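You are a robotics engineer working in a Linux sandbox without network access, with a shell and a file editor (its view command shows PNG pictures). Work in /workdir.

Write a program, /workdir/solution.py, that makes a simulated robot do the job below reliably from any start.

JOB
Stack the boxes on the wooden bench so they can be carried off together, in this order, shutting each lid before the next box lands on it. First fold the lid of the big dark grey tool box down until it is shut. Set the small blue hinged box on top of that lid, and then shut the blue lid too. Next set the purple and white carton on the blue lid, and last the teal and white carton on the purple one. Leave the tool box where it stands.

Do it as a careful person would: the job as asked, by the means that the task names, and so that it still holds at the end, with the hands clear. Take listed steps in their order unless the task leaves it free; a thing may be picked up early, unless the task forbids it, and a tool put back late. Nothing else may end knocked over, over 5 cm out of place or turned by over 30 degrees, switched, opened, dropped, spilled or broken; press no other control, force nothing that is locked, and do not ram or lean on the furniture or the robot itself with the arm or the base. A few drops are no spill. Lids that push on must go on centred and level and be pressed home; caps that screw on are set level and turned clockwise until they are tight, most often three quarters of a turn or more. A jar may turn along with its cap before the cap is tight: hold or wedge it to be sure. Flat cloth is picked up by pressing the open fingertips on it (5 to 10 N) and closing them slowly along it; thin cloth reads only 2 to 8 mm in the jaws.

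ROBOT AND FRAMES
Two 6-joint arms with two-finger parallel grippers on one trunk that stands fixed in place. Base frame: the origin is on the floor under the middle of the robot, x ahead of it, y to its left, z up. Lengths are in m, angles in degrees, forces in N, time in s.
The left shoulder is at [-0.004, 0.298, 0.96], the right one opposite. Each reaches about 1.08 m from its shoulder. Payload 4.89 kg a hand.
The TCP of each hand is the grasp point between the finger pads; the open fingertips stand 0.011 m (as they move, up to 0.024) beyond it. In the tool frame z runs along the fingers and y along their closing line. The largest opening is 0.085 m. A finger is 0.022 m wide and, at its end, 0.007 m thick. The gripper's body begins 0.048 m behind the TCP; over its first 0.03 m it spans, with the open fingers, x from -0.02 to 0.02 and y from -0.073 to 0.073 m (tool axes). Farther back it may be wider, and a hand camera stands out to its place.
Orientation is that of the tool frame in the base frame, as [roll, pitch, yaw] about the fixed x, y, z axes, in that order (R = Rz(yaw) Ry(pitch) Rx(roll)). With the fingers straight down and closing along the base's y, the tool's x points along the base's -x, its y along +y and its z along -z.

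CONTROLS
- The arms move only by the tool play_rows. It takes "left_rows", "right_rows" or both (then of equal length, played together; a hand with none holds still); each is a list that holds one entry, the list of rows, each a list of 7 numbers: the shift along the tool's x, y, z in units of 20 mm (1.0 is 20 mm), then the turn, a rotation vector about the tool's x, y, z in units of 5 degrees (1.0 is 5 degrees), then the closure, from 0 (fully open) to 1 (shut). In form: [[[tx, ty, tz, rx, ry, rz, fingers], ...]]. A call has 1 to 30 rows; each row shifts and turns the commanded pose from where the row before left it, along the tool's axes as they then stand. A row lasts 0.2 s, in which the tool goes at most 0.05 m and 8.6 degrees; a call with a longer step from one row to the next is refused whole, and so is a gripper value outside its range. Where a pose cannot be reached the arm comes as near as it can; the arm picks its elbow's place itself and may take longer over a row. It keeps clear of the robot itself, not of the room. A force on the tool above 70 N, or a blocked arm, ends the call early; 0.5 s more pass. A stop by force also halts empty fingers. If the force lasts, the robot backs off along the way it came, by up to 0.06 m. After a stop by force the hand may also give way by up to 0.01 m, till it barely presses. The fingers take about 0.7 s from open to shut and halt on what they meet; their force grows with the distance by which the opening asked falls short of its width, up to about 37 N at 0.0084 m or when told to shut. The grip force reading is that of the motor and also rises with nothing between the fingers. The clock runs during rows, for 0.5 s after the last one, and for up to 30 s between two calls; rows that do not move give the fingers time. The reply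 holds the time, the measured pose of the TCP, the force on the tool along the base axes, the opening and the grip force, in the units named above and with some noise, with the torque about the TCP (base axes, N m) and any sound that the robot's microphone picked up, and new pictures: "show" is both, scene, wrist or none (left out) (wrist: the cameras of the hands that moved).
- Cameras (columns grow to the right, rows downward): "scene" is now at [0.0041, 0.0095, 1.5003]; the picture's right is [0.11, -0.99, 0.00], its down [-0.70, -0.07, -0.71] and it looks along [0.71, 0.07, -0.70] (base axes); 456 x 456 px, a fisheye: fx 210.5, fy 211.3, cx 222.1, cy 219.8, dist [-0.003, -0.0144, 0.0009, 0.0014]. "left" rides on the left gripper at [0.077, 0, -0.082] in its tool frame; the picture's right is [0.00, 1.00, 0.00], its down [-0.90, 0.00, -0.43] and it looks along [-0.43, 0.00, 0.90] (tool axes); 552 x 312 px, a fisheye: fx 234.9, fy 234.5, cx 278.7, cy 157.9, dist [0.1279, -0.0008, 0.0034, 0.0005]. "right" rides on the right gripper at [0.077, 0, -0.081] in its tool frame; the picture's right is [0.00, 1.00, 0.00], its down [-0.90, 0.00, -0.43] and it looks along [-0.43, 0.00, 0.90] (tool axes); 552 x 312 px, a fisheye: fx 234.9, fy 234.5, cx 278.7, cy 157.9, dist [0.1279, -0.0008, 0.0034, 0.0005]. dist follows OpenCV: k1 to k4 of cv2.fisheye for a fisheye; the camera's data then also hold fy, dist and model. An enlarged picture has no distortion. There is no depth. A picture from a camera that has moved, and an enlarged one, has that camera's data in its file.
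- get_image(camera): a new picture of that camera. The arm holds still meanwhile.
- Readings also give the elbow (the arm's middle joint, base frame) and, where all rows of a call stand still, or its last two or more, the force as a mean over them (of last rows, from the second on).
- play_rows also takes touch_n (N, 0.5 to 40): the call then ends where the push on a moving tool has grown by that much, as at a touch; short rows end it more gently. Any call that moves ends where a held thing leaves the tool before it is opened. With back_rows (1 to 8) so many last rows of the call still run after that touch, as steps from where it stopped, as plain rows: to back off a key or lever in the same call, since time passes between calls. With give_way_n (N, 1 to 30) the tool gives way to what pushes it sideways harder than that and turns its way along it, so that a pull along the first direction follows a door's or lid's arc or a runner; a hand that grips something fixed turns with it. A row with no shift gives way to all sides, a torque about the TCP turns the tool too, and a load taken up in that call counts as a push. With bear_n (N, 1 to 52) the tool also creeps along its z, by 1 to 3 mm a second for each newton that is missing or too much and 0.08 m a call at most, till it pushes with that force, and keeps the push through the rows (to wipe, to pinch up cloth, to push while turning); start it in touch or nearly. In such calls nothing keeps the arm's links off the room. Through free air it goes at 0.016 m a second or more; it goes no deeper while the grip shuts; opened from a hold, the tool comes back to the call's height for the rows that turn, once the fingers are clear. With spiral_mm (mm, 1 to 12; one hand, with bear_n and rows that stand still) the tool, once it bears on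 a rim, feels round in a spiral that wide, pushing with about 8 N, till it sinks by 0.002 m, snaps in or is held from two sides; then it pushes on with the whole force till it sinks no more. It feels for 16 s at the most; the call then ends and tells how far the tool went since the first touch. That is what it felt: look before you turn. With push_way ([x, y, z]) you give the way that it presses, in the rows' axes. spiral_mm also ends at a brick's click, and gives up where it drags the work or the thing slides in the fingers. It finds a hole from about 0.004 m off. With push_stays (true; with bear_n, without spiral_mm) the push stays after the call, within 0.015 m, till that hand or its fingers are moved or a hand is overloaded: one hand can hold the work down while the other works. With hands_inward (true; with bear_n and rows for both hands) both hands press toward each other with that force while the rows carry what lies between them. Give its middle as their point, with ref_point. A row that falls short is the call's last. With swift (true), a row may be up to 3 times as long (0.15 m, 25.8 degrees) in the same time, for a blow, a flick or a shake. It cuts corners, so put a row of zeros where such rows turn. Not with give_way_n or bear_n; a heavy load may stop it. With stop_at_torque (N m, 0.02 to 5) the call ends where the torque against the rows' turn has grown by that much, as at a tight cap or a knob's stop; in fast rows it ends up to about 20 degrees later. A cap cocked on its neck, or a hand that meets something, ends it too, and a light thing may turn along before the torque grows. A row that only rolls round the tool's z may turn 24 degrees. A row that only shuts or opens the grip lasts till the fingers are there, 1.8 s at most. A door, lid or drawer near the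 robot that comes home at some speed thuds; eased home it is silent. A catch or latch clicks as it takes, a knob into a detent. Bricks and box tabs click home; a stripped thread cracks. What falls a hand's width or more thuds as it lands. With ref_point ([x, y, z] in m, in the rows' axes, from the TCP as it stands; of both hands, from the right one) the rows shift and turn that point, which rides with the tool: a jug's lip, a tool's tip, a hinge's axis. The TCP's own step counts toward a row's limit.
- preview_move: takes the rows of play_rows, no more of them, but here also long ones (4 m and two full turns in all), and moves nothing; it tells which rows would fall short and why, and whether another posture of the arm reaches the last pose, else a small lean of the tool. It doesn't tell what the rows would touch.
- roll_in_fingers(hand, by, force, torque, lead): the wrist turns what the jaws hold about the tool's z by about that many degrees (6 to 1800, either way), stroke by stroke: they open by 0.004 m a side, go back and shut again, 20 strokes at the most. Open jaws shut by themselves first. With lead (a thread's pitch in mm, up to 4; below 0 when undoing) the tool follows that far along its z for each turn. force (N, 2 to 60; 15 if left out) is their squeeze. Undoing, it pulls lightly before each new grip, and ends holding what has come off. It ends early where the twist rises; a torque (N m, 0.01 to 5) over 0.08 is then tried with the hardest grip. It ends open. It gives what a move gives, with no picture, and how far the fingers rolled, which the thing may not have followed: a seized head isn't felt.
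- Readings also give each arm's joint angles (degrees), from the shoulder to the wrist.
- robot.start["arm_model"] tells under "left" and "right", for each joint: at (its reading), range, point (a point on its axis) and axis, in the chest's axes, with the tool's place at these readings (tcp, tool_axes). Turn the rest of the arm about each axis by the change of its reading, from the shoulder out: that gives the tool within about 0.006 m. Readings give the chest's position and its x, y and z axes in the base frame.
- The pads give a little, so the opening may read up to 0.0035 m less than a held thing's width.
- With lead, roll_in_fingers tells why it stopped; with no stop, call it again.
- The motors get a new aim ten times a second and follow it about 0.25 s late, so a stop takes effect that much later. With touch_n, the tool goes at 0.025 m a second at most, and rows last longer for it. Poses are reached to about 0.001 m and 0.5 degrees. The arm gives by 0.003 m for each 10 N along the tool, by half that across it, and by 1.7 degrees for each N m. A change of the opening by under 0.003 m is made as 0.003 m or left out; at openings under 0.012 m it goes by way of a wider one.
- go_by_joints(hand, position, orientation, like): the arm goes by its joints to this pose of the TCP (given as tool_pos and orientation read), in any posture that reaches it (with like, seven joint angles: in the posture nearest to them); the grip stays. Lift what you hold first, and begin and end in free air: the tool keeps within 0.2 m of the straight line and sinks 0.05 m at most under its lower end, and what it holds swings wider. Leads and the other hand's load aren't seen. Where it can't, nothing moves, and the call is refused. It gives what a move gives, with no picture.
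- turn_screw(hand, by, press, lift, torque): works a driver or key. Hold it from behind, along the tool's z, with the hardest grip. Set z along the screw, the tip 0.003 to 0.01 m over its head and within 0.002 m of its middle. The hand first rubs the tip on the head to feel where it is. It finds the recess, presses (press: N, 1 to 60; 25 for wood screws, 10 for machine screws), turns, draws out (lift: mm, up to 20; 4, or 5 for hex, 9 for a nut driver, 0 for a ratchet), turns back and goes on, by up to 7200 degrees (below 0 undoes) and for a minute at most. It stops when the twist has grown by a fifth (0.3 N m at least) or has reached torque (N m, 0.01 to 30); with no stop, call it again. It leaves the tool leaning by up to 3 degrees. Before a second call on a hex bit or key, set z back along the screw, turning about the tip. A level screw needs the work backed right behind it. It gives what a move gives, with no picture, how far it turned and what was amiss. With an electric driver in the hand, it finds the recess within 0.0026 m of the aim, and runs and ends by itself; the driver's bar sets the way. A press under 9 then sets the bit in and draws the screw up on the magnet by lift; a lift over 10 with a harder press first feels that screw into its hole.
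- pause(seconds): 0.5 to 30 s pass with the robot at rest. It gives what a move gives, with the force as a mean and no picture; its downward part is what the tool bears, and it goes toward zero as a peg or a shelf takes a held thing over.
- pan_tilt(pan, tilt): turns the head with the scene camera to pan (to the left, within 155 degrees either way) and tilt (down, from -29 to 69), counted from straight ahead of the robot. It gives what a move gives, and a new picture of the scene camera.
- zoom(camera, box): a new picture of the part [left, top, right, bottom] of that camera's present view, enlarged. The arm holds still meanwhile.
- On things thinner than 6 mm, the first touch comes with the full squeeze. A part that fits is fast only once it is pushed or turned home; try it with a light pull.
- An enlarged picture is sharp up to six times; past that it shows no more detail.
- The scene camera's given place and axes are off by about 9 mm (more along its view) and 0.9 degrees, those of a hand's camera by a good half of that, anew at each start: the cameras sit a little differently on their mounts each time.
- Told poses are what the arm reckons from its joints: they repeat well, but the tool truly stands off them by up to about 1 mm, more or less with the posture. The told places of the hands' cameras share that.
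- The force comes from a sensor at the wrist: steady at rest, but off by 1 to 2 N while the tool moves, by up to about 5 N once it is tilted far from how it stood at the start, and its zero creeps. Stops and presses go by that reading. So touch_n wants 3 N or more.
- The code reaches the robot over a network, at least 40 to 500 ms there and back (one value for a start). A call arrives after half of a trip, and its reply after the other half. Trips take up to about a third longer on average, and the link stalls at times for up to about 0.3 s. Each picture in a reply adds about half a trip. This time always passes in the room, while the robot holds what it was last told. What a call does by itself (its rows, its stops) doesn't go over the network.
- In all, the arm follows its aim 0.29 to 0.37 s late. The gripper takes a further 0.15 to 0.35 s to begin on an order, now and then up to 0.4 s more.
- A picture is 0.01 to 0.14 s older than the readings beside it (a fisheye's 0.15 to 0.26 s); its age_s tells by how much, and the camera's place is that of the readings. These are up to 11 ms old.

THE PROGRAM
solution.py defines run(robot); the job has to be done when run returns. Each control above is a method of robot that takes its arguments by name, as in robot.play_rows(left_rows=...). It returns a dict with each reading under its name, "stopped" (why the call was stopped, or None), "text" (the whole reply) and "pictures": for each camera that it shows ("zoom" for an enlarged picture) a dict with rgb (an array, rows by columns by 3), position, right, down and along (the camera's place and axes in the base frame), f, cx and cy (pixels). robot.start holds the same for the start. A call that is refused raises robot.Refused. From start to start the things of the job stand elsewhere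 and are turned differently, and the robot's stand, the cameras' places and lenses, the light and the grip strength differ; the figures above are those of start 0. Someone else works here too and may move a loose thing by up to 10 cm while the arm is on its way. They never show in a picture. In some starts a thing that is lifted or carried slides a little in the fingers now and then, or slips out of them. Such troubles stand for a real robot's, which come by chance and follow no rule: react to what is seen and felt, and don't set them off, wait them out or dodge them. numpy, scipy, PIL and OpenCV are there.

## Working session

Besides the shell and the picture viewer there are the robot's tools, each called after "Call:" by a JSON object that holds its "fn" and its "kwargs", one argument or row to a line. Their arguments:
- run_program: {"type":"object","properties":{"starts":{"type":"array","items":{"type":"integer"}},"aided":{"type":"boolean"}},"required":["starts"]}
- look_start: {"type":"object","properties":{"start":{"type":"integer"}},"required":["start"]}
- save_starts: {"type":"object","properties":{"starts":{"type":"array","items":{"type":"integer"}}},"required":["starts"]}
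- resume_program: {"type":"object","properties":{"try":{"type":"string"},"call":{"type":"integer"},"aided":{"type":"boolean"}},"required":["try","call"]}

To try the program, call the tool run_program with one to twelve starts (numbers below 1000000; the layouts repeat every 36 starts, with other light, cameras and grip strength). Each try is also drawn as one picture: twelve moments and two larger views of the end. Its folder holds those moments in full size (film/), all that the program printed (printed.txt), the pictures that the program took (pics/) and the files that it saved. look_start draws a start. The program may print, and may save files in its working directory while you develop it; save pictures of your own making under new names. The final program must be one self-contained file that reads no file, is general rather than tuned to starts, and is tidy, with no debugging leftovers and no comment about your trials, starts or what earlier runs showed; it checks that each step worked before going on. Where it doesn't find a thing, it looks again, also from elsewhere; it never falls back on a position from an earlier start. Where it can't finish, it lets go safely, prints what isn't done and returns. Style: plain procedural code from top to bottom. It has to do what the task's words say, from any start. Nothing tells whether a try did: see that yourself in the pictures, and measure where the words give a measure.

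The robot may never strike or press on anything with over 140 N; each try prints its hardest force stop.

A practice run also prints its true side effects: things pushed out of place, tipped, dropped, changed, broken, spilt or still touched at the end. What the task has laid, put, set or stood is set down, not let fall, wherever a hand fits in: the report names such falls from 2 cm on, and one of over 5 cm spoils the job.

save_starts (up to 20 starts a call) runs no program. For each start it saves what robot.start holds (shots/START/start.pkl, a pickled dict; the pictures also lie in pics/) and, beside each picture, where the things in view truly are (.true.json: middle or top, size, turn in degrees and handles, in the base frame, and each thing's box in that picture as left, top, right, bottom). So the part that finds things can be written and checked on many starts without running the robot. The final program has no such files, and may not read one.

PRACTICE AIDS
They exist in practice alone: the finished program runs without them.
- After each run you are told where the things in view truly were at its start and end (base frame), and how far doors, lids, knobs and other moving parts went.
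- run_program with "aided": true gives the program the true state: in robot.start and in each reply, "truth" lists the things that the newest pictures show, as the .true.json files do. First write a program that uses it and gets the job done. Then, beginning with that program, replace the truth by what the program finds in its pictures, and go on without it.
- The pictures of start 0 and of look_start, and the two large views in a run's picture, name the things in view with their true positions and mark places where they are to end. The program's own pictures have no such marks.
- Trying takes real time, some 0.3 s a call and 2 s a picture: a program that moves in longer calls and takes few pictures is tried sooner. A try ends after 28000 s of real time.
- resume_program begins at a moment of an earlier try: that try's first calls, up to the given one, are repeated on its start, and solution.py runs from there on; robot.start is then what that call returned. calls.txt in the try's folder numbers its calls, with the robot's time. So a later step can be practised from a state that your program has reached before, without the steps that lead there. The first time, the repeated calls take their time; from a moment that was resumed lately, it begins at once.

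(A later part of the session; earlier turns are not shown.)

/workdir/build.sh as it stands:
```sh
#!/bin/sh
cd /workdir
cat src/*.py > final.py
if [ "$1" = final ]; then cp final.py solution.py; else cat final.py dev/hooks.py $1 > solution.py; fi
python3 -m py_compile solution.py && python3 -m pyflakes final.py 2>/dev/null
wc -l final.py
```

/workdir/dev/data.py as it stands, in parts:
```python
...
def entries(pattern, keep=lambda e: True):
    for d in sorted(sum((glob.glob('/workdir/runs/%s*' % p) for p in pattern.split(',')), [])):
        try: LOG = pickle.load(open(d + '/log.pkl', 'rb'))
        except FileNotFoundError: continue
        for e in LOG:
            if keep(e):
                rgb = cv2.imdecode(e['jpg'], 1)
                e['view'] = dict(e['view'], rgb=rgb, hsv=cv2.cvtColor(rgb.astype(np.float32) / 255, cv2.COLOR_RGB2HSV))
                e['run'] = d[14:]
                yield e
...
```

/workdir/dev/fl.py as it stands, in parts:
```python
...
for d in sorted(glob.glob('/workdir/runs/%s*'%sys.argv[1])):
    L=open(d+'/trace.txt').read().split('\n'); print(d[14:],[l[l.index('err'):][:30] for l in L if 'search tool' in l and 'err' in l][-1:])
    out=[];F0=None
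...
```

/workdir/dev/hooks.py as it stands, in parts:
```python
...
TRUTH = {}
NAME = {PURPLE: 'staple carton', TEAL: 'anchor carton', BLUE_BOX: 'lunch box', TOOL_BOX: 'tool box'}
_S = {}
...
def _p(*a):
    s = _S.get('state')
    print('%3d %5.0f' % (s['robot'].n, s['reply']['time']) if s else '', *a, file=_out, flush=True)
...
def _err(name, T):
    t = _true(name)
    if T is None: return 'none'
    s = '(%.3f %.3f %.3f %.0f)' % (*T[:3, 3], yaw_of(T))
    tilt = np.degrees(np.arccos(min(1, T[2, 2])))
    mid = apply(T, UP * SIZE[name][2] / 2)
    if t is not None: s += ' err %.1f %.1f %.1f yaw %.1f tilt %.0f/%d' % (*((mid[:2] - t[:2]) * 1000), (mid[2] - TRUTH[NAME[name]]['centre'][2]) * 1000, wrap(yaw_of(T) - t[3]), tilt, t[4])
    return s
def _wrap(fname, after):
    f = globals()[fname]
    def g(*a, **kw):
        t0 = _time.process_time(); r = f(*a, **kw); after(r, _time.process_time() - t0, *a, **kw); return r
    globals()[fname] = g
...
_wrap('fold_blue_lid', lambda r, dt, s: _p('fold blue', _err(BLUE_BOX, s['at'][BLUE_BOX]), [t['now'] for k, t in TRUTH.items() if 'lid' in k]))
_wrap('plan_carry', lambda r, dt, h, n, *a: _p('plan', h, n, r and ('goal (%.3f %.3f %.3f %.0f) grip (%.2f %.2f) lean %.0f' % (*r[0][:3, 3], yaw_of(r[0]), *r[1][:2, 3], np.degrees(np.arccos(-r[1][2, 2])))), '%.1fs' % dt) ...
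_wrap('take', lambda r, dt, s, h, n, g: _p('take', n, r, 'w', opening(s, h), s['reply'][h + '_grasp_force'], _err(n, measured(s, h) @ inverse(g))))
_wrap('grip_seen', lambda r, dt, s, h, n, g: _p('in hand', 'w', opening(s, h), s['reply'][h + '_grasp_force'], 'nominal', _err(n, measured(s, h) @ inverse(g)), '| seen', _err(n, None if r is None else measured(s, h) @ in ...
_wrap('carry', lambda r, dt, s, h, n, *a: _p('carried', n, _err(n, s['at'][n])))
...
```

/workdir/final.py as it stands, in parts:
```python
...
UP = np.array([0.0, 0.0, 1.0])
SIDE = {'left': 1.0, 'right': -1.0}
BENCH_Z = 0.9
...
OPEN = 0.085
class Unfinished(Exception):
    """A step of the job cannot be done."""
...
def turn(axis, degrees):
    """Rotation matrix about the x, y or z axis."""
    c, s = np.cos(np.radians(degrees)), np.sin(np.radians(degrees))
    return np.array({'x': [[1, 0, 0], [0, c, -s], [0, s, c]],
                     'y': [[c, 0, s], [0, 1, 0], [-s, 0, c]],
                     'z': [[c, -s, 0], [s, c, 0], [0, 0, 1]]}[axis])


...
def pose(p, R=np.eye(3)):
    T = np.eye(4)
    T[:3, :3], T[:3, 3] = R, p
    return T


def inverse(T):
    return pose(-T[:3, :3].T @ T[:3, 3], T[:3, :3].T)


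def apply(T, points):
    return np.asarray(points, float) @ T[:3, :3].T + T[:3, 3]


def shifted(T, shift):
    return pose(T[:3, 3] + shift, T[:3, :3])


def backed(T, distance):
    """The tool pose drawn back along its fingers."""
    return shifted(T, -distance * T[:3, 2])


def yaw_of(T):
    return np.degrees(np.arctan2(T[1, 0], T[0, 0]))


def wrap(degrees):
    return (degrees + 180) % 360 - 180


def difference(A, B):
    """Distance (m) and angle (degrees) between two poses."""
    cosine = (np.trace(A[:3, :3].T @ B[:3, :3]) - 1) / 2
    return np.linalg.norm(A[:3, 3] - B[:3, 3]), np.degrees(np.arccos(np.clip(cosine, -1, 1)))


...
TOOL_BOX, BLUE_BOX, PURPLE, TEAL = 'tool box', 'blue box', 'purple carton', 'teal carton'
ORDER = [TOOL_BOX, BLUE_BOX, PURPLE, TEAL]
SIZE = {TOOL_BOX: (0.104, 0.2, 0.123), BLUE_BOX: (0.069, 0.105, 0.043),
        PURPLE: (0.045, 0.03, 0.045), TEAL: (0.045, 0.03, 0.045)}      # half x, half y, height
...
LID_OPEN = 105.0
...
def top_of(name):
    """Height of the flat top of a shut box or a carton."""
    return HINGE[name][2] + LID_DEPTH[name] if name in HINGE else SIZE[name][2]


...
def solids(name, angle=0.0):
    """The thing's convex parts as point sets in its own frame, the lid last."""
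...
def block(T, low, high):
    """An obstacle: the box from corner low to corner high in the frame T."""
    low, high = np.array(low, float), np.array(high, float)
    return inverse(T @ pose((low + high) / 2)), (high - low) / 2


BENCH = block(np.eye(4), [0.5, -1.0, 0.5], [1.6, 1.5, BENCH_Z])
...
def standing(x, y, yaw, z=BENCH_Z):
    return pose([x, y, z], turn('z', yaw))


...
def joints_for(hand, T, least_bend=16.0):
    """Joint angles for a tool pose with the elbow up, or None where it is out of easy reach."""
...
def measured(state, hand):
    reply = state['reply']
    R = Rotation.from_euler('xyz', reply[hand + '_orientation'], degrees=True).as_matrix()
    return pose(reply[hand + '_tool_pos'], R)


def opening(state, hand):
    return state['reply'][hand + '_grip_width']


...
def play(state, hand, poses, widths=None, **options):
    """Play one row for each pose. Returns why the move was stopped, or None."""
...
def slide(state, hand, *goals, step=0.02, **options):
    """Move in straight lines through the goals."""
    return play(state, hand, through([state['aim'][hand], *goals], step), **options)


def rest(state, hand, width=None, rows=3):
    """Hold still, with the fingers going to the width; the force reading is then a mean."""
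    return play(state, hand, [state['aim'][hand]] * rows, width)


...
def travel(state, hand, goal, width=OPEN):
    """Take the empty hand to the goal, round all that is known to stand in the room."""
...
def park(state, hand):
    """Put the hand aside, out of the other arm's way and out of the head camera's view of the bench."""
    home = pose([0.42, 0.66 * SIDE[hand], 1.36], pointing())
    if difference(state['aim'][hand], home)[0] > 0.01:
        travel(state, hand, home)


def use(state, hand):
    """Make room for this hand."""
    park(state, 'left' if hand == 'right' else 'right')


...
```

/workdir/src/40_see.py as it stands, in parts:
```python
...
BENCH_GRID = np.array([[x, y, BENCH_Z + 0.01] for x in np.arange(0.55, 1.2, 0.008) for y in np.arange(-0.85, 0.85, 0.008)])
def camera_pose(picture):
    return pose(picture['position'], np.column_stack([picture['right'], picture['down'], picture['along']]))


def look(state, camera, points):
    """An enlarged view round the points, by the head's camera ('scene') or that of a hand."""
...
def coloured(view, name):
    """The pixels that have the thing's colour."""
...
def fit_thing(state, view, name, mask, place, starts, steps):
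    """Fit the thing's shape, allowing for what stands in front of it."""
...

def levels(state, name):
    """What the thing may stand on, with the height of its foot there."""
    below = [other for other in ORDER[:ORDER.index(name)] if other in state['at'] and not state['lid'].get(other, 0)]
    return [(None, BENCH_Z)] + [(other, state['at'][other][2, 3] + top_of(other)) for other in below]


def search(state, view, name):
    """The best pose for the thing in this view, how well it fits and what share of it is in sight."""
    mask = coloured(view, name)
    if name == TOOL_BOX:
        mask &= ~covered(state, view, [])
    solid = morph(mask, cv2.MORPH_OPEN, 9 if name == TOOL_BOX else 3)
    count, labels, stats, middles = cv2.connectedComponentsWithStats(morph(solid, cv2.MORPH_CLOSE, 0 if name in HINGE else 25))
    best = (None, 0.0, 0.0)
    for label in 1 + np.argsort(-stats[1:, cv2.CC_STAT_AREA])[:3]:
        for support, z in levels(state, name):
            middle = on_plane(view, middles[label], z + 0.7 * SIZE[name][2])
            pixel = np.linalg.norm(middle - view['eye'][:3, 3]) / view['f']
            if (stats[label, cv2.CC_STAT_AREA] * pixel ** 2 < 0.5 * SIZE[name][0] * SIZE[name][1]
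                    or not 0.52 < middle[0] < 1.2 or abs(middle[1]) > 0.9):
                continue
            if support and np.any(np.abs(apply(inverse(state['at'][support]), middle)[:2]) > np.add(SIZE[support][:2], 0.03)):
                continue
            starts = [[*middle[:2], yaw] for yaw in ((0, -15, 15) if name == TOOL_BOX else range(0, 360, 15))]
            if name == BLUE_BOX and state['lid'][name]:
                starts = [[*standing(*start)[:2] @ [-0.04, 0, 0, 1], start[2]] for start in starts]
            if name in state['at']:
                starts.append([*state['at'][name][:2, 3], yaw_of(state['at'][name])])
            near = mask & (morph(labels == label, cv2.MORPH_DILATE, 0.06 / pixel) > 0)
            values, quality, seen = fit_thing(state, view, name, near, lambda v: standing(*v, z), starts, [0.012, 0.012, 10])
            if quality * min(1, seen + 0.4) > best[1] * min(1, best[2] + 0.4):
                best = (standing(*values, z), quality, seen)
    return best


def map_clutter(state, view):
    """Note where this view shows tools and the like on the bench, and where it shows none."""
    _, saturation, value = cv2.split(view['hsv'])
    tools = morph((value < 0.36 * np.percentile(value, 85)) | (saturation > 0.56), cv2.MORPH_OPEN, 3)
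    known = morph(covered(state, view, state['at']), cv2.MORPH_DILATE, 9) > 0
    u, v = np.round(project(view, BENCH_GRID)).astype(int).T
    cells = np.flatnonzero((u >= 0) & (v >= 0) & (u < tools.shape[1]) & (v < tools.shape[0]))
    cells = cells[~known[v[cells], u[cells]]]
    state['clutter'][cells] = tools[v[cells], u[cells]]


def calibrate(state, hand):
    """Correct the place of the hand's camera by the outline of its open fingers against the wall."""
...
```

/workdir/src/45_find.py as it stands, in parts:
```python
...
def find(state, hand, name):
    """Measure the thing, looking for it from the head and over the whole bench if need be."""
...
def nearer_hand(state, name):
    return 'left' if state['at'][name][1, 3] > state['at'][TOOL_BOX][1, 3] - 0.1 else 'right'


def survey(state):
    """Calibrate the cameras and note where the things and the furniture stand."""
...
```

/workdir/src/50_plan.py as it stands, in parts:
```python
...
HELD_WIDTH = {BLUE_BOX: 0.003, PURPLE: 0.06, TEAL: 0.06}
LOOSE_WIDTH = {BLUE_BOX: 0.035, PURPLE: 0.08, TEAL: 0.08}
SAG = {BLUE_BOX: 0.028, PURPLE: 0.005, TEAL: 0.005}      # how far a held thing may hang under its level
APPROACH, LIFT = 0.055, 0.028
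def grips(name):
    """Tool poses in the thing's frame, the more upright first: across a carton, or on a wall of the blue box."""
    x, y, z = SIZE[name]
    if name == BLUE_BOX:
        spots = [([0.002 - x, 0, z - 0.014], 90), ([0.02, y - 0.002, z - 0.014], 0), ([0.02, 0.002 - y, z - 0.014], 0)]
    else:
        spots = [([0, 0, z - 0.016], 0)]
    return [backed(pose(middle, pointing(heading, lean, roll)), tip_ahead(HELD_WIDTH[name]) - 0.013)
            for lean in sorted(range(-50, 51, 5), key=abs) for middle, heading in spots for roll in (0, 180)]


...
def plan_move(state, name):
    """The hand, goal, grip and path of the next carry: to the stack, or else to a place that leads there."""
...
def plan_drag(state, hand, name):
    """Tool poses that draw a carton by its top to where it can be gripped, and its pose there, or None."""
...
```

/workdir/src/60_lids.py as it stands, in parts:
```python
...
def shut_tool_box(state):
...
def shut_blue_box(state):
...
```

```bash
cd /workdir; cat > src/70_stack.py <<'E'


# ---------------------------------------------------------------- stacking

def in_place(state, name):
    """Whether the thing was last seen standing well on the one before it."""
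    below = ORDER[ORDER.index(name) - 1]
    T = inverse(state['at'][below] @ pose(UP * top_of(below))) @ state['at'][name]
    x, y, z = T[:3, 3]
    if name == BLUE_BOX:
        return abs(z) < 0.01 and abs(x) < 0.02 and -0.169 < y < -0.149 and abs(wrap(yaw_of(T) - 90)) < 8
    return abs(z) < 0.01 and (np.hypot(x, y) < 0.012 if name == TEAL else -0.008 < x < 0.035 and abs(y) < 0.04)


def holding(state, hand, name):
    width = opening(state, hand)
    if name == BLUE_BOX:
        return 0.0008 < width < 0.012
    return abs(width - HELD_WIDTH[name]) < 0.003 and state['reply'][hand + '_grasp_force'] > 3


def let_go(state, hand, name):
    rest(state, hand, LOOSE_WIDTH[name], 4)
    slide(state, hand, backed(state['aim'][hand], APPROACH), step=0.01)


def take(state, hand, name, grip):
    """Look once more and close the hand on the thing. Where that fails, the hand is left open and clear."""
    T = state['at'][name]
    travel(state, hand, backed(T @ grip, APPROACH), LOOSE_WIDTH[name])
    view = look(state, hand, apply(T, np.vstack(solids(name, LID_OPEN)) * [1.4, 1.4, 1]))
    values, quality, _ = fit_thing(state, view, name, coloured(view, name), lambda v: standing(*v, T[2, 3]),
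                                   [[*T[:2, 3], yaw_of(T)]], [0.006, 0.006, 4])
    now = standing(*values, T[2, 3])
    distance, angle = difference(T, now)
    if quality < 0.7 or distance > 0.012 or angle > 8:
        return False
    if name != BLUE_BOX and joints_for(hand, now @ grip) is not None:
        T = state['at'][name] = now
    slide(state, hand, backed(T @ grip, APPROACH - 0.01))
    slide(state, hand, T @ grip, step=0.005, touch_n=5)
    if difference(state['aim'][hand], T @ grip)[0] < 0.01:
        rest(state, hand, 0 if name == BLUE_BOX else HELD_WIDTH[name] - 0.004, 5)
        if holding(state, hand, name):
            return True
    let_go(state, hand, name)
    return False


def grip_seen(state, hand, name, grip):
    """The grip as the hand's camera shows it, in case the thing has slid in the fingers."""
    view = look(state, hand, apply(state['aim'][hand] @ inverse(grip), np.vstack(solids(name, LID_OPEN)) * 1.2))
    tool = measured(state, hand)

    def in_hand(x, z, swing, sag=0.0):
        return pose([x, 0, z], turn('y', swing) @ turn('x', sag)) @ inverse(grip)

    count = 4 if name == BLUE_BOX else 3
    values, quality, _ = fit_thing(state, view, name, coloured(view, name), lambda v: tool @ in_hand(*v),
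                                   [[0, 0, swing, 0][:count] for swing in (0, -12, 12)], [0.005, 0.005, 5, 4][:count])
    return inverse(in_hand(*values[:3])) if quality > 0.75 else grip


def set_down(state, hand, name, goal, grip):
    """Lower the held thing at the goal until it bears on what is under it."""
    seen = grip_seen(state, hand, name, grip)
    tool = goal @ seen
    if joints_for(hand, shifted(tool, UP * 0.02), 8.0) is None:
        tool = pose(tool[:3, 3], (goal @ grip)[:3, :3])
    if not slide(state, hand, shifted(tool, UP * (0.01 + SAG[name])), step=0.005):
        slide(state, hand, shifted(tool, UP * -0.05), step=0.002, touch_n=4)


def carry(state, hand, name, goal, grip, path):
    """Take the thing to the goal. Notes where it has been left, and returns whether it was taken up at all."""
    use(state, hand)
    if not take(state, hand, name, grip):
        return False
    if slide(state, hand, *[T @ grip for T in path], step=0.026) and holding(state, hand, name):
        reached = np.argmin([difference(T @ grip, state['aim'][hand])[0] for T in path])
        slide(state, hand, *[T @ grip for T in path[reached::-1]])
        goal = state['at'][name]
    if holding(state, hand, name):
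        set_down(state, hand, name, goal, grip)
    left = state['aim'][hand] @ inverse(grip)
    state['at'][name] = standing(*left[:2, 3], yaw_of(left), max(levels(state, name, left[:3, 3])))
    let_go(state, hand, name)
    return True


def drag(state, hand, name):
    """Draw a carton that cannot be gripped into the open, with the fingertips on its top."""
    plan = plan_drag(state, hand, name)
    if plan is None:
        raise Unfinished('the %s can neither be gripped nor drawn out' % name)
    tools, goal = plan
    use(state, hand)
    travel(state, hand, shifted(tools[0], UP * 0.03), 0)
    if slide(state, hand, shifted(tools[0], UP * -0.008), step=0.003, touch_n=3):
        offset = state['aim'][hand][:3, 3] - tools[0][:3, 3]
        play(state, hand, [shifted(tool, offset) for tool in tools], bear_n=5, push_way=(-tools[0][2, :3]).tolist())
        state['at'][name] = goal
    state['aim'][hand] = measured(state, hand)
    slide(state, hand, shifted(state['aim'][hand], UP * 0.03))


def stack(state, name):
    """Put the thing on the one before it, by way of a better place if need be."""
    hand, missed = nearer_hand(state, name), False
    for attempt in range(12):
        find(state, hand, name)
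        if in_place(state, name):
            return
        if missed and name == PURPLE:
            find(state, 'right', BLUE_BOX)
        if missed and name == TEAL:
            stack(state, PURPLE)
        move, missed = plan_move(state, name), False
        if move:
            hand, goal, grip, path = move
            missed = carry(state, hand, name, goal, grip, path) and difference(goal, state['at'][name])[0] < 0.15 \
                and goal[2, 3] > BENCH_Z + top_of(TOOL_BOX) + 0.02
        elif name == BLUE_BOX:
            break
        else:
            hand = nearer_hand(state, name)
            drag(state, hand, name)
    raise Unfinished('the %s could not be put in its place' % name)


def first_state(robot):
    pictures = robot.start['pictures']
    state = {'robot': robot, 'reply': robot.start, 'heard': '', 'done': [], 'at': {},
             'lid': {TOOL_BOX: LID_OPEN, BLUE_BOX: LID_OPEN}, 'clutter': np.zeros(len(BENCH_GRID), np.uint8),
             'furniture': [BENCH, block(np.eye(4), [0.92, -0.9, 0], [1.6, 1.5, 1.27])],
             'lens': dict(pictures), 'correction': {camera: np.eye(4) for camera in pictures}}
    state['aim'] = {hand: measured(state, hand) for hand in SIDE}
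    state['width'] = {hand: OPEN for hand in SIDE}
    state['seat'] = {hand: inverse(state['aim'][hand]) @ camera_pose(pictures[hand]) for hand in SIDE}
    return state


def run(robot):
    state = first_state(robot)
    try:
        survey(state)
        shut_tool_box(state)
        stack(state, BLUE_BOX)
        shut_blue_box(state)
        for name in (PURPLE, TEAL):
            stack(state, name)
            state['done'].append(name)
        for hand in SIDE:
            park(state, hand)
        print('done')
    except Unfinished as why:
        print('Not done:', why)
E
python3 - <<'E'
p='/workdir/src/40_see.py'; s=open(p).read()
old=s[s.index("def levels"):s.index("def search")]
new='''def levels(state, name, point=None, margin=0.0):
    """Heights of what the thing may stand on; with a point, only of those under it."""
    heights = [BENCH_Z]
    for other in ORDER[:ORDER.index(name)]:
        if other in state['at'] and not state['lid'].get(other, 0):
            T = state['at'][other]
            if point is None or np.all(np.abs(apply(inverse(T), point)[:2]) < np.add(SIZE[other][:2], margin)):
                heights.append(T[2, 3] + top_of(other))
    return heights


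'''
s=s.replace(old,new)
s=s.replace("        for support, z in levels(state, name):","        for z in levels(state, name):")
s=s.replace("""                    or not 0.52 < middle[0] < 1.2 or abs(middle[1]) > 0.9):
                continue
            if support and np.any(np.abs(apply(inverse(state['at'][support]), middle)[:2]) > np.add(SIZE[support][:2], 0.03)):
                continue
""","""                    or not 0.52 < middle[0] < 1.2 or abs(middle[1]) > 0.9 or z not in levels(state, name, middle, 0.03)):
                continue
""")
s=s.replace("""    state['clutter'][cells] = tools[v[cells], u[cells]]
""","""    state['clutter'][cells] = tools[v[cells], u[cells]]
    for name, T in state['at'].items():
        state['clutter'][np.all(np.abs(apply(inverse(T), BENCH_GRID)) < np.add(SIZE[name], 0.012), axis=1)] = 0
""")
open(p,'w').write(s)
p='/workdir/src/45_find.py'; s=open(p).read()
s=s.replace("    return 'left' if state['at'][name][1, 3] > state['at'][TOOL_BOX][1, 3] - 0.1 else 'right'","    return 'right' if name in state['at'] and state['at'][name][1, 3] < state['at'][TOOL_BOX][1, 3] - 0.1 else 'left'")
open(p,'w').write(s)
p='/workdir/dev/hooks.py'; s=open(p).read()
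a=s.index("_wrap('plan_carry'"); b=s.index("_wrap('take'")
s=s[:a]+"""_wrap('plan_move', lambda r, dt, s, n: _p('plan', n, r and ('%s goal (%.3f %.3f %.3f %.0f) grip (%.2f %.2f) lean %.0f' % (r[0], *r[1][:3, 3], yaw_of(r[1]), *r[2][:2, 3], np.degrees(np.arccos(-r[2][2, 2])))), '%.1fs' % dt))
"""+s[b:]
s=s.replace("_p('take', n, r, 'w', opening(s, h), s['reply'][h + '_grasp_force'],","_p('take', n, r, 'w', opening(s, h), s['reply'][h + '_grasp_force'], 'Fz', s['reply'][h + '_ft_force'][2],")
s=s.replace("_p('in hand', 'w', opening(s, h), s['reply'][h + '_grasp_force'], 'nominal', _err(n, measured(s, h) @ inverse(g)), '| seen', _err(n, None if r is None else measured(s, h) @ inverse(r)))","_p('in hand', 'w', opening(s, h), s['reply'][h + '_grasp_force'], 'Fz', s['reply'][h + '_ft_force'][2], 'nominal', _err(n, measured(s, h) @ inverse(g)).split(')')[1], '| seen', 'none' if r is g else _err(n, measured(s, h) @ inverse(r)).split(')')[1])")
open(p,'w').write(s)
E
./build.sh
cat > dev/sm.py <<'E'
"""one-line summaries of runs: dev/sm.py 019"""
import sys,glob,re,pickle,numpy as np
for d in sorted(sum((glob.glob('/workdir/runs/%s*'%p) for p in sys.argv[1:]),[])):
    L=open(d+'/trace.txt').read().split('\n'); ev=[]
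    for l in L:
        w=l[10:].strip().replace(' carton','').replace('blue box','blue').replace('tool box','tool')
        if w.startswith('plan'):
            m=re.search(r'plan (\w+) (\w+) goal \(\S+ \S+ (\S+) .*lean (\d+)',w)
            ev.append('%s:%s%s%s'%(m[1][0],m[2][0].upper(),m[4],'b' if m[3]=='0.900' else 'L' if m[3]=='1.079' and m[1]!='blue' else '') if m else 'noplan')
        elif w.startswith('take') and 'False' in w: ev.append('NOTAKE')
        elif 'STOP' in w: ev.append('SLIP%s'%re.search(r'row (\d+)',w)[1] if 'left the tool' in w else 'STOP[%s]'%w[5:60])
        elif 'thud' in w: ev.append('thud')
        elif w.startswith('dragged'): ev.append('drag(%s)'%' '.join(w.split('err')[1].split()[:5]) if 'err' in w else 'drag')
        elif re.match(r'(inspect|handle|press|fold tool).*False',w): ev.append('!'+w[:22])
        elif w.startswith('in hand'):
            m=re.search(r'nominal +err (\S+) (\S+) (\S+) yaw (\S+) tilt \S+/(\d+)',w)
            if 'none' in w: ev.append('unseen')
            if m and (np.hypot(float(m[1]),float(m[2]))>7 or int(m[5])>11): ev.append('slid(%s,%s,%s,t%s)'%m.group(1,2,3,5))
    print(d[14:],' '.join(ev))
E
```

```text
1239 final.py
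```

Call:
{"fn": "run_program", "kwargs": {
  "starts": [1,3,6,20,27,13,16],
  "aided": true
}}

```text
start 1: the program ran to its end; ended at 296 s after 120 calls; force stops 0; side effects: none; picture: runs/019_start1/film.png
truly, at the start (base frame, m): second tool box lid middle [1.008, 0.05, 1.117], turned to 105.0 degrees (shut 0.0, open 105.0); lunch box middle [0.733, -0.5, 0.921], turned 104.0 degrees; lunch box lid middle [0.625, -0.528, 1.01], turned to 105.0 degrees (shut 0.0, open 105.0); staple carton middle [0.714, 0.338, 0.922], turned -53.0 degrees
truly, at the end (base frame, m): second tool box lid middle [0.831, 0.05, 1.067], turned to -0.0 degrees (shut 0.0, open 105.0); lunch box middle [0.828, -0.101, 1.101], turned -2.0 degrees; lunch box lid middle [0.828, -0.104, 1.147], turned to -0.0 degrees (shut 0.0, open 105.0); staple carton middle [0.832, -0.091, 1.176], turned -17.0 degrees; anchor carton middle [1.011, 0.222, 0.922], turned 0.0 degrees; spring clamp middle [1.102, 0.362, 0.912], turned -82.0 degrees; cord cleat drawer middle [1.198, 0.342, 1.172], slid to 0.0 (shut 0.0, open 0.16); spring clamp middle [1.232, 0.359, 0.912], turned -90.0 degrees; cross screwdriver middle [0.923, 0.58, 0.915], turned -70.0 degrees; stair button drawer middle [1.198, 0.457, 1.172], slid to 0.0 (shut 0.0, open 0.16); g clamp middle [1.07, 0.6, 0.913], turned -90.0 degrees; key blank drawer middle [1.198, 0.342, 1.247], slid to -0.0 (shut 0.0, open 0.16); tool box middle [0.833, 0.05, 0.961], turned -90.0 degrees; closet rod socket drawer middle [1.198, 0.457, 1.247], slid to -0.0 (shut 0.0, open 0.16); mirror clip drawer middle [1.198, 0.572, 1.172], slid to -0.0 (shut 0.0, open 0.16); g clamp middle [1.21, 0.6, 0.913], turned -90.0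 degrees
truly, parts that move: second tool box lid turns from 0 (shut) to 105 (open) degrees: 105 at the start, -0 to 105 on the way, -0 at the end; lunch box lid turns from 0 (shut) to 105 (open) degrees: 105 at the start, -0 to 105 on the way, -0 at the end; key blank drawer slides from 0 (shut) to 160 (open) mm: -0 at the start, -0 to -0 on the way, -0 at the end; cord cleat drawer slides from 0 (shut) to 160 (open) mm: 0 at the start, 0 to 0 on the way, 0 at the end; mending plate drawer slides from 0 (shut) to 160 (open) mm: 0 at the start, 0 to 0 on the way, 0 at the end; closet rod socket drawer slides from 0 (shut) to 160 (open) mm: -0 at the start, -0 to -0 on the way, -0 at the end; stair button drawer slides from 0 (shut) to 160 (open) mm: 0 at the start, 0 to 0 on the way, 0 at the end; hinge pin drawer slides from 0 (shut) to 160 (open) mm: 0 at the start, 0 to 0 on the way, 0 at the end
Not done: the teal carton can neither be gripped nor drawn out

start 3: the program ran to its end; ended at 422 s after 170 calls; force stops 0; side effects: none; picture: runs/019_start3/film.png
truly, at the start (base frame, m): second tool box lid middle [0.945, -0.028, 1.117], turned to 105.0 degrees (shut 0.0, open 105.0); lunch box middle [0.778, -0.592, 0.921], turned 29.0 degrees; lunch box lid middle [0.724, -0.494, 1.01], turned to 105.0 degrees (shut 0.0, open 105.0); staple carton middle [0.66, 0.469, 0.922], turned -128.0 degrees; anchor carton middle [0.698, 0.236, 0.922], turned 14.0 degrees
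truly, at the end (base frame, m): second tool box lid middle [0.768, -0.027, 1.067], turned to -0.0 degrees (shut 0.0, open 105.0); lunch box middle [0.771, -0.19, 1.101], turned -1.0 degrees; lunch box lid middle [0.771, -0.193, 1.146], turned to -0.0 degrees (shut 0.0, open 105.0); staple carton middle [0.772, -0.182, 1.176], turned 134.0 degrees; anchor carton middle [0.774, -0.182, 1.221], turned -46.0 degrees
truly, parts that move: second tool box lid turns from 0 (shut) to 105 (open) degrees: 105 at the start, -0 to 105 on the way, -0 at the end; lunch box lid turns from 0 (shut) to 105 (open) degrees: 105 at the start, -0 to 105 on the way, -0 at the end; key blank drawer slides from 0 (shut) to 160 (open) mm: -0 at the start, -0 to -0 on the way, -0 at the end; cord cleat drawer slides from 0 (shut) to 160 (open) mm: 0 at the start, 0 to 0 on the way, 0 at the end; mending plate drawer slides from 0 (shut) to 160 (open) mm: -0 at the start, -0 to -0 on the way, -0 at the end; top fitting chest drawer slides from 0 (shut) to 215 (open) mm: 0 at the start, 0 to 0 on the way, 0 at the end; second fitting chest drawer slides from 0 (shut) to 215 (open) mm: 0 at the start, 0 to 0 on the way, 0 at the end; third fitting chest drawer slides from 0 (shut) to 215 (open) mm: 0 at the start, 0 to 0 on the way, 0 at the end
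done

start 6: the program ran to its end; ended at 317 s after 146 calls; force stops 0; side effects: none; picture: runs/019_start6/film.png
truly, at the start (base frame, m): second tool box lid middle [0.99, 0.0, 1.117], turned to 105.0 degrees (shut 0.0, open 105.0); lunch box middle [0.713, -0.365, 0.921], turned 178.0 degrees; lunch box lid middle [0.71, -0.477, 1.01], turned to 105.0 degrees (shut 0.0, open 105.0); staple carton middle [0.682, 0.436, 0.922], turned -114.0 degrees; anchor carton middle [0.99, 0.183, 0.922], turned -27.0 degrees
truly, at the end (base frame, m): second tool box lid middle [0.813, 0.0, 1.067], turned to -0.0 degrees (shut 0.0, open 105.0); lunch box middle [0.812, -0.157, 1.101], turned -2.0 degrees; lunch box lid middle [0.812, -0.16, 1.147], turned to -0.0 degrees (shut 0.0, open 105.0); staple carton middle [0.815, -0.148, 1.176], turned 164.0 degrees; anchor carton middle [0.99, 0.183, 0.922], turned -27.0 degrees; spring clamp middle [1.102, 0.312, 0.912], turned -82.0 degrees; cord cleat drawer middle [1.198, 0.292, 1.172], slid to 0.0 (shut 0.0, open 0.16); spring clamp middle [1.232, 0.309, 0.912], turned -90.0 degrees; cross screwdriver middle [0.905, 0.53, 0.915], turned -70.0 degrees; stair button drawer middle [1.198, 0.407, 1.172], slid to 0.0 (shut 0.0, open 0.16); g clamp middle [1.07, 0.55, 0.913], turned -90.0 degrees; tool box middle [0.814, 0.0, 0.961], turned -90.0 degrees; key blank drawer middle [1.198, 0.292, 1.247], slid to -0.0 (shut 0.0, open 0.16); spring clamp middle [1.232, 0.107, 0.912], turned -95.0 degrees; closet rod socket drawer middle [1.198, 0.407, 1.247], slid to 0.0 (shut 0.0, open 0.16); mirror clip drawer middle [1.198, 0.522, 1.172], slid to 0.0 (shut 0.0, open 0.16)
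truly, parts that move: second tool box lid turns from 0 (shut) to 105 (open) degrees: 105 at the start, -0 to 105 on the way, -0 at the end; lunch box lid turns from 0 (shut) to 105 (open) degrees: 105 at the start, -0 to 105 on the way, -0 at the end; key blank drawer slides from 0 (shut) to 160 (open) mm: -0 at the start, -0 to -0 on the way, -0 at the end; cord cleat drawer slides from 0 (shut) to 160 (open) mm: 0 at the start, 0 to 0 on the way, 0 at the end; mending plate drawer slides from 0 (shut) to 160 (open) mm: -0 at the start, -0 to -0 on the way, -0 at the end; stair button drawer slides from 0 (shut) to 160 (open) mm: 0 at the start, 0 to 0 on the way, 0 at the end; top fitting chest drawer slides from 0 (shut) to 215 (open) mm: 0 at the start, 0 to 0 on the way, 0 at the end; second fitting chest drawer slides from 0 (shut) to 215 (open) mm: 0 at the start, 0 to 0 on the way, 0 at the end
Not done: the teal carton can neither be gripped nor drawn out

start 20: the program ran to its end; ended at 334 s after 143 calls; force stops 0; side effects: none; picture: runs/019_start20/film.png
truly, at the start (base frame, m): second tool box lid middle [0.988, 0.05, 1.117], turned to 105.0 degrees (shut 0.0, open 105.0); lunch box middle [0.745, -0.466, 0.921], turned -42.0 degrees; lunch box lid middle [0.819, -0.382, 1.01], turned to 105.0 degrees (shut 0.0, open 105.0); staple carton middle [0.967, 0.397, 0.922], turned -101.0 degrees
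truly, at the end (base frame, m): second tool box lid middle [0.811, 0.05, 1.067], turned to -0.0 degrees (shut 0.0, open 105.0); lunch box middle [0.809, -0.107, 1.101], turned -2.0 degrees; lunch box lid middle [0.809, -0.11, 1.147], turned to -0.0 degrees (shut 0.0, open 105.0); staple carton middle [0.81, -0.096, 1.176], turned -17.0 degrees; anchor carton middle [0.988, 0.196, 0.922], turned -52.0 degrees; spring clamp middle [1.102, 0.362, 0.912], turned -82.0 degrees; cord cleat drawer middle [1.198, 0.342, 1.172], slid to 0.0 (shut 0.0, open 0.16); tool box middle [0.812, 0.05, 0.961], turned -90.0 degrees; key blank drawer middle [1.198, 0.342, 1.247], slid to -0.0 (shut 0.0, open 0.16); stair button drawer middle [1.198, 0.457, 1.172], slid to 0.0 (shut 0.0, open 0.16); spring clamp middle [1.232, 0.359, 0.912], turned -90.0 degrees; cross screwdriver middle [0.903, 0.58, 0.915], turned -70.0 degrees; spring clamp middle [1.232, 0.157, 0.912], turned -95.0 degrees; closet rod socket drawer middle [1.198, 0.457, 1.247], slid to -0.0 (shut 0.0, open 0.16); g clamp middle [1.07, 0.6, 0.913], turned -90.0 degrees; mending plate drawer middle [1.198, 0.342, 1.322], slid to -0.0 (shut 0.0, open 0.16)
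truly, parts that move: second tool box lid turns from 0 (shut) to 105 (open) degrees: 105 at the start, -0 to 105 on the way, -0 at the end; lunch box lid turns from 0 (shut) to 105 (open) degrees: 105 at the start, -0 to 105 on the way, -0 at the end; key blank drawer slides from 0 (shut) to 160 (open) mm: -0 at the start, -0 to -0 on the way, -0 at the end; cord cleat drawer slides from 0 (shut) to 160 (open) mm: 0 at the start, 0 to 0 on the way, 0 at the end; closet rod socket drawer slides from 0 (shut) to 160 (open) mm: -0 at the start, -0 to -0 on the way, -0 at the end; stair button drawer slides from 0 (shut) to 160 (open) mm: 0 at the start, 0 to 0 on the way, 0 at the end; hinge pin drawer slides from 0 (shut) to 160 (open) mm: 0 at the start, 0 to 0 on the way, 0 at the end; top fitting chest drawer slides from 0 (shut) to 215 (open) mm: 0 at the start, 0 to 0 on the way, 0 at the end
Not done: the teal carton can neither be gripped nor drawn out

start 27: the program ran to its end; ended at 302 s after 132 calls; force stops 0; side effects: none; picture: runs/019_start27/film.png
truly, at the start (base frame, m): second tool box lid middle [1.004, 0.1, 1.117], turned to 105.0 degrees (shut 0.0, open 105.0); lunch box middle [0.788, -0.5, 0.921], turned -123.0 degrees; lunch box lid middle [0.882, -0.561, 1.01], turned to 105.0 degrees (shut 0.0, open 105.0); staple carton middle [0.751, 0.48, 0.922], turned 122.0 degrees
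truly, at the end (base frame, m): second tool box lid middle [0.828, 0.1, 1.067], turned to -0.0 degrees (shut 0.0, open 105.0); lunch box middle [0.825, -0.059, 1.101], turned -3.0 degrees; lunch box lid middle [0.825, -0.061, 1.146], turned to -0.0 degrees (shut 0.0, open 105.0); staple carton middle [0.827, -0.047, 1.176], turned 162.0 degrees; anchor carton middle [1.019, 0.248, 0.922], turned 123.0 degrees; spring clamp middle [1.102, 0.412, 0.912], turned -82.0 degrees; cord cleat drawer middle [1.198, 0.392, 1.172], slid to 0.0 (shut 0.0, open 0.16); tool box middle [0.829, 0.1, 0.961], turned -90.0 degrees; spring clamp middle [1.232, 0.409, 0.912], turned -90.0 degrees; cross screwdriver middle [0.919, 0.63, 0.915], turned -70.0 degrees; stair button drawer middle [1.198, 0.507, 1.172], slid to 0.0 (shut 0.0, open 0.16); key blank drawer middle [1.198, 0.392, 1.247], slid to 0.0 (shut 0.0, open 0.16); g clamp middle [1.07, 0.65, 0.913], turned -90.0 degrees; spring clamp middle [1.232, 0.207, 0.912], turned -95.0 degrees; closet rod socket drawer middle [1.198, 0.507, 1.247], slid to -0.0 (shut 0.0, open 0.16); mending plate drawer middle [1.198, 0.392, 1.322], slid to -0.0 (shut 0.0, open 0.16)
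truly, parts that move: second tool box lid turns from 0 (shut) to 105 (open) degrees: 105 at the start, -0 to 105 on the way, -0 at the end; lunch box lid turns from 0 (shut) to 105 (open) degrees: 105 at the start, -0 to 105 on the way, -0 at the end; key blank drawer slides from 0 (shut) to 160 (open) mm: 0 at the start, 0 to 0 on the way, 0 at the end; cord cleat drawer slides from 0 (shut) to 160 (open) mm: 0 at the start, 0 to 0 on the way, 0 at the end; mending plate drawer slides from 0 (shut) to 160 (open) mm: -0 at the start, -0 to -0 on the way, -0 at the end; closet rod socket drawer slides from 0 (shut) to 160 (open) mm: -0 at the start, -0 to -0 on the way, -0 at the end; stair button drawer slides from 0 (shut) to 160 (open) mm: 0 at the start, 0 to 0 on the way, 0 at the end; hinge pin drawer slides from 0 (shut) to 160 (open) mm: 0 at the start, 0 to 0 on the way, 0 at the end
Not done: the teal carton can neither be gripped nor drawn out

start 13: the program ran to its end; ended at 405 s after 189 calls; force stops 0; side effects: none; picture: runs/019_start13/film.png
truly, at the start (base frame, m): second tool box lid middle [0.996, 0.05, 1.117], turned to 105.0 degrees (shut 0.0, open 105.0); lunch box middle [0.705, -0.345, 0.921], turned -153.0 degrees; lunch box lid middle [0.756, -0.445, 1.01], turned to 105.0 degrees (shut 0.0, open 105.0); staple carton middle [0.639, 0.144, 0.922], turned 98.0 degrees; anchor carton middle [0.975, 0.356, 0.922], turned 91.0 degrees
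truly, at the end (base frame, m): second tool box lid middle [0.819, 0.05, 1.067], turned to -0.0 degrees (shut 0.0, open 105.0); lunch box middle [0.817, -0.107, 1.101], turned -2.0 degrees; lunch box lid middle [0.817, -0.109, 1.146], turned to -0.0 degrees (shut 0.0, open 105.0); staple carton middle [0.821, -0.094, 1.176], turned 163.0 degrees; anchor carton middle [0.82, -0.095, 1.221], turned -17.0 degrees
truly, parts that move: second tool box lid turns from 0 (shut) to 105 (open) degrees: 105 at the start, -0 to 105 on the way, -0 at the end; lunch box lid turns from 0 (shut) to 105 (open) degrees: 105 at the start, -0 to 105 on the way, -0 at the end; key blank drawer slides from 0 (shut) to 160 (open) mm: -0 at the start, -0 to -0 on the way, -0 at the end; cord cleat drawer slides from 0 (shut) to 160 (open) mm: 0 at the start, 0 to 0 on the way, 0 at the end; mending plate drawer slides from 0 (shut) to 160 (open) mm: 0 at the start, 0 to 0 on the way, 0 at the end; closet rod socket drawer slides from 0 (shut) to 160 (open) mm: -0 at the start, -0 to -0 on the way, -0 at the end; stair button drawer slides from 0 (shut) to 160 (open) mm: 0 at the start, 0 to 0 on the way, 0 at the end; hinge pin drawer slides from 0 (shut) to 160 (open) mm: 0 at the start, 0 to 0 on the way, 0 at the end
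done

start 16: the program ran to its end; ended at 276 s after 120 calls; force stops 0; side effects: crew lunch box tipped; picture: runs/019_start16/film.png
truly, at the start (base frame, m): second tool box lid middle [0.995, 0.106, 1.117], turned to 105.0 degrees (shut 0.0, open 105.0); lunch box middle [0.846, -0.215, 0.921], turned -162.0 degrees; lunch box lid middle [0.88, -0.321, 1.01], turned to 105.0 degrees (shut 0.0, open 105.0); staple carton middle [0.698, 0.42, 0.922], turned 166.0 degrees; anchor carton middle [0.784, 0.555, 0.922], turned -83.0 degrees
truly, at the end (base frame, m): second tool box lid middle [0.805, 0.15, 1.067], turned to -0.0 degrees (shut 0.0, open 105.0); lunch box middle [0.471, 0.017, 0.062], turned -28.0 degrees; lunch box lid middle [0.536, 0.141, 0.036], turned to 105.0 degrees (shut 0.0, open 105.0); staple carton middle [0.698, 0.42, 0.922], turned 166.0 degrees; anchor carton middle [0.784, 0.555, 0.922], turned -83.0 degrees
truly, parts that move: second tool box lid turns from 0 (shut) to 105 (open) degrees: 105 at the start, -0 to 105 on the way, -0 at the end; lunch box lid turns from 0 (shut) to 105 (open) degrees: 105 at the start, 9.9 to 105 on the way, 105 at the end; key blank drawer slides from 0 (shut) to 160 (open) mm: -0 at the start, -0 to -0 on the way, -0 at the end; cord cleat drawer slides from 0 (shut) to 160 (open) mm: 0 at the start, 0 to 0 on the way, 0 at the end; mending plate drawer slides from 0 (shut) to 160 (open) mm: -0 at the start, -0 to -0 on the way, -0 at the end; closet rod socket drawer slides from 0 (shut) to 160 (open) mm: -0 at the start, -0 to -0 on the way, -0 at the end; stair button drawer slides from 0 (shut) to 160 (open) mm: 0 at the start, 0 to 0 on the way, 0 at the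 end; hinge pin drawer slides from 0 (shut) to 160 (open) mm: 0 at the start, 0 to 0 on the way, 0 at the end
Not done: the lid of the blue box does not shut
```

```bash
cd /workdir; python3 dev/sm.py 019
```

```text
019_start1 b:R0 p:L35 noplan
019_start13 b:R0 p:L35 noplan drag(-1.6 0.0 0.5 yaw -2.8) t:L5L SLIP8 t:L5L SLIP10 t:L5L t:R30
019_start16 b:R0b b:R10 slid(5.0,4.0,27.9,t16) thud !inspect right blue Fal !inspect right blue Fal
019_start20 b:R0 noplan drag(-2.6 1.7 0.5 yaw 3.1) p:L0b p:L35 noplan
019_start27 b:R0 p:L30 SLIP14 thud p:L30 noplan
019_start3 b:R0 p:L35 NOTAKE p:L35 noplan drag(1.9 2.3 0.5 yaw -0.3) t:L0L t:R20
019_start6 b:R0 p:L5L p:R15 noplan
```

```bash
cd /workdir; grep -v calibrate runs/019_start16/trace.txt | sed -n '/press tool/,$p' | sed 's/ T \[[^]]*\]//' | cut -c1-215 | head -48
```

```text
 48   101 press tool box True [-0.0, 105.0]
 51   107    fit find_handle [ 0.8189  0.1056 -0.2614] q 0.82 s 1.00
 51   107 handle True (0.819 0.106 0.900 -0) err -0.1 -0.4 -0.5 yaw -0.3 tilt 0/0
 56   122    search blue box (0.847 -0.215 0.900 -73) err 1.1 -0.0 0.5 yaw -0.5 tilt 0/0 q 0.98 s 0.55 0.2s
 59   129    search blue box (0.847 -0.214 0.900 -72) err 0.6 1.1 0.5 yaw -0.1 tilt 0/0 q 0.96 s 0.99 0.1s
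 59   129 inspect right blue box True
 59   129 plan blue box right goal (0.847 -0.245 0.900 0) grip (0.02 -0.10) lean 0 0.5s
 62   134    fit take [  0.8464  -0.2125 -72.2903] q 0.97 s 0.43
 65   141 take blue box True w 0.0051 31.7 Fz 2.5 (0.847 -0.213 0.903 -72) err 1.8 1.9 2.7 yaw 0.0 tilt 1/0
 68   147    fit grip_seen [-4.0000e-04 -1.7000e-03  5.4150e-01  8.2693e+00] q 0.97 s 0.40
 68   147 in hand w 0.0027 29.4 Fz -2.2 nominal  err -1.3 3.3 14.5 yaw 0.0 tilt 0/8 | seen  err -1.1 3.3 16.5 yaw 0.0 tilt 1/8
 72   156 carried blue box (0.847 -0.242 0.900 -0) err -3.3 3.6 -0.5 yaw -1.1 tilt 0/0
 76   161    search blue box (0.851 -0.247 0.900 1) err 1.1 -0.6 -0.5 yaw -0.1 tilt 0/0 q 0.97 s 0.84 0.1s
 76   161 inspect right blue box True
 76   161 plan blue box right goal (0.818 -0.052 1.079 90) grip (-0.07 0.00) lean 10 0.1s
 79   165    fit take [ 0.8527 -0.2458  0.5076] q 0.98 s 0.66
 82   172 take blue box True w 0.0048 30.7 Fz 5.4 (0.853 -0.248 0.906 1) err 2.0 -1.8 4.1 yaw -0.2 tilt 2/2
 85   179    fit grip_seen [-5.40000e-03  1.31000e-02 -1.09639e+01 -9.33220e+00] q 0.97 s 0.61
 85   179 in hand w 0.0033 29.7 Fz -0.4 nominal  err 5.0 4.0 27.9 yaw 0.6 tilt 0/16 | seen  err -1.7 4.0 14.0 yaw 0.6 tilt 11/16
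 89   190 carried blue box (0.826 -0.052 1.079 90) err 4.6 2.5 -0.5 yaw -1.2 tilt 0/0
 93   194    search blue box (0.824 -0.052 1.079 91) err 2.6 2.1 -0.5 yaw 0.2 tilt 0/0 q 0.98 s 0.85 0.2s
 93   194    search teal carton (0.801 0.645 0.900 98) err 17.4 90.1 0.5 yaw -178.7 tilt 0/0 q 0.83 s 0.25 0.1s
 93   194 inspect right blue box True
 94   194    w 29 tcp [0.6528, 0.058, 1.2254] F [2.7, -0.2, 0.0] w 0.0483 box [0.806, 0.149, 0.962] -87.0 lid -0.0 blue [0.821, -0.054, 1.101] 1.0 0 105.0
 95   201    w 12 tcp [0.7131, 0.0587, 1.2252] F [0.7, -0.6, -0.5] w 0.0483 box [0.806, 0.149, 0.962] -87.0 lid -0.0 blue [0.821, -0.054, 1.101] 1.0 0 105.0
 96   204    w 23 tcp [0.7148, -0.0841, 1.1656] F [0.4, -0.1, -0.1] w 0.0483 box [0.806, 0.149, 0.962] -87.0 lid -0.0 blue [0.82, -0.053, 1.101] 0.0 0 9.9
 97   210    w 13 tcp [0.6907, -0.0846, 1.1658] F [1.6, -0.5, 0.3] w 0.0483 box [0.806, 0.149, 0.962] -87.0 lid -0.0 blue [0.783, -0.13, 1.008] 14.0 35 20.4
 98   214     ['heard: thud']
 98   214    w 3 tcp [0.6457, -0.0848, 1.1656] F [1.3, -0.5, -0.1] w 0.0483 box [0.806, 0.15, 0.962] -87.0 lid -0.0 blue [0.379, 0.096, 0.133] 17.0 86 100.1
 98   215 fold blue (0.824 -0.052 1.079 91) err 444.6 -147.9 967.5 yaw -15.8 tilt 0/86 [-0.0, 100.1]
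106   239    search blue box (0.741 0.001 0.900 51) err 270.4 -16.2 859.5 yaw -10.8 tilt 0/49 q 0.38 s 0.27 0.1s
109   245    search blue box (0.580 0.049 0.900 63) err 108.8 31.7 859.5 yaw 0.7 tilt 0/49 q 0.44 s 0.50 0.1s
109   245 inspect right blue box False
120   275    search blue box (0.568 0.041 0.900 72) err 97.3 23.6 859.5 yaw 9.7 tilt 0/49 q 0.42 s 0.25 0.1s
120   275 inspect right blue box False
120   275 end [('tool box', array([0.806, 0.15 , 0.9  , 3.   , 0.   ])), ('blue box', array([ 4.71e-01,  1.70e-02, -5.00e-03,  6.20e+01,  4.90e+01])), ('purple carton', array([  0.698,   0.42 ,   0.9  , 166.   ,   0
```

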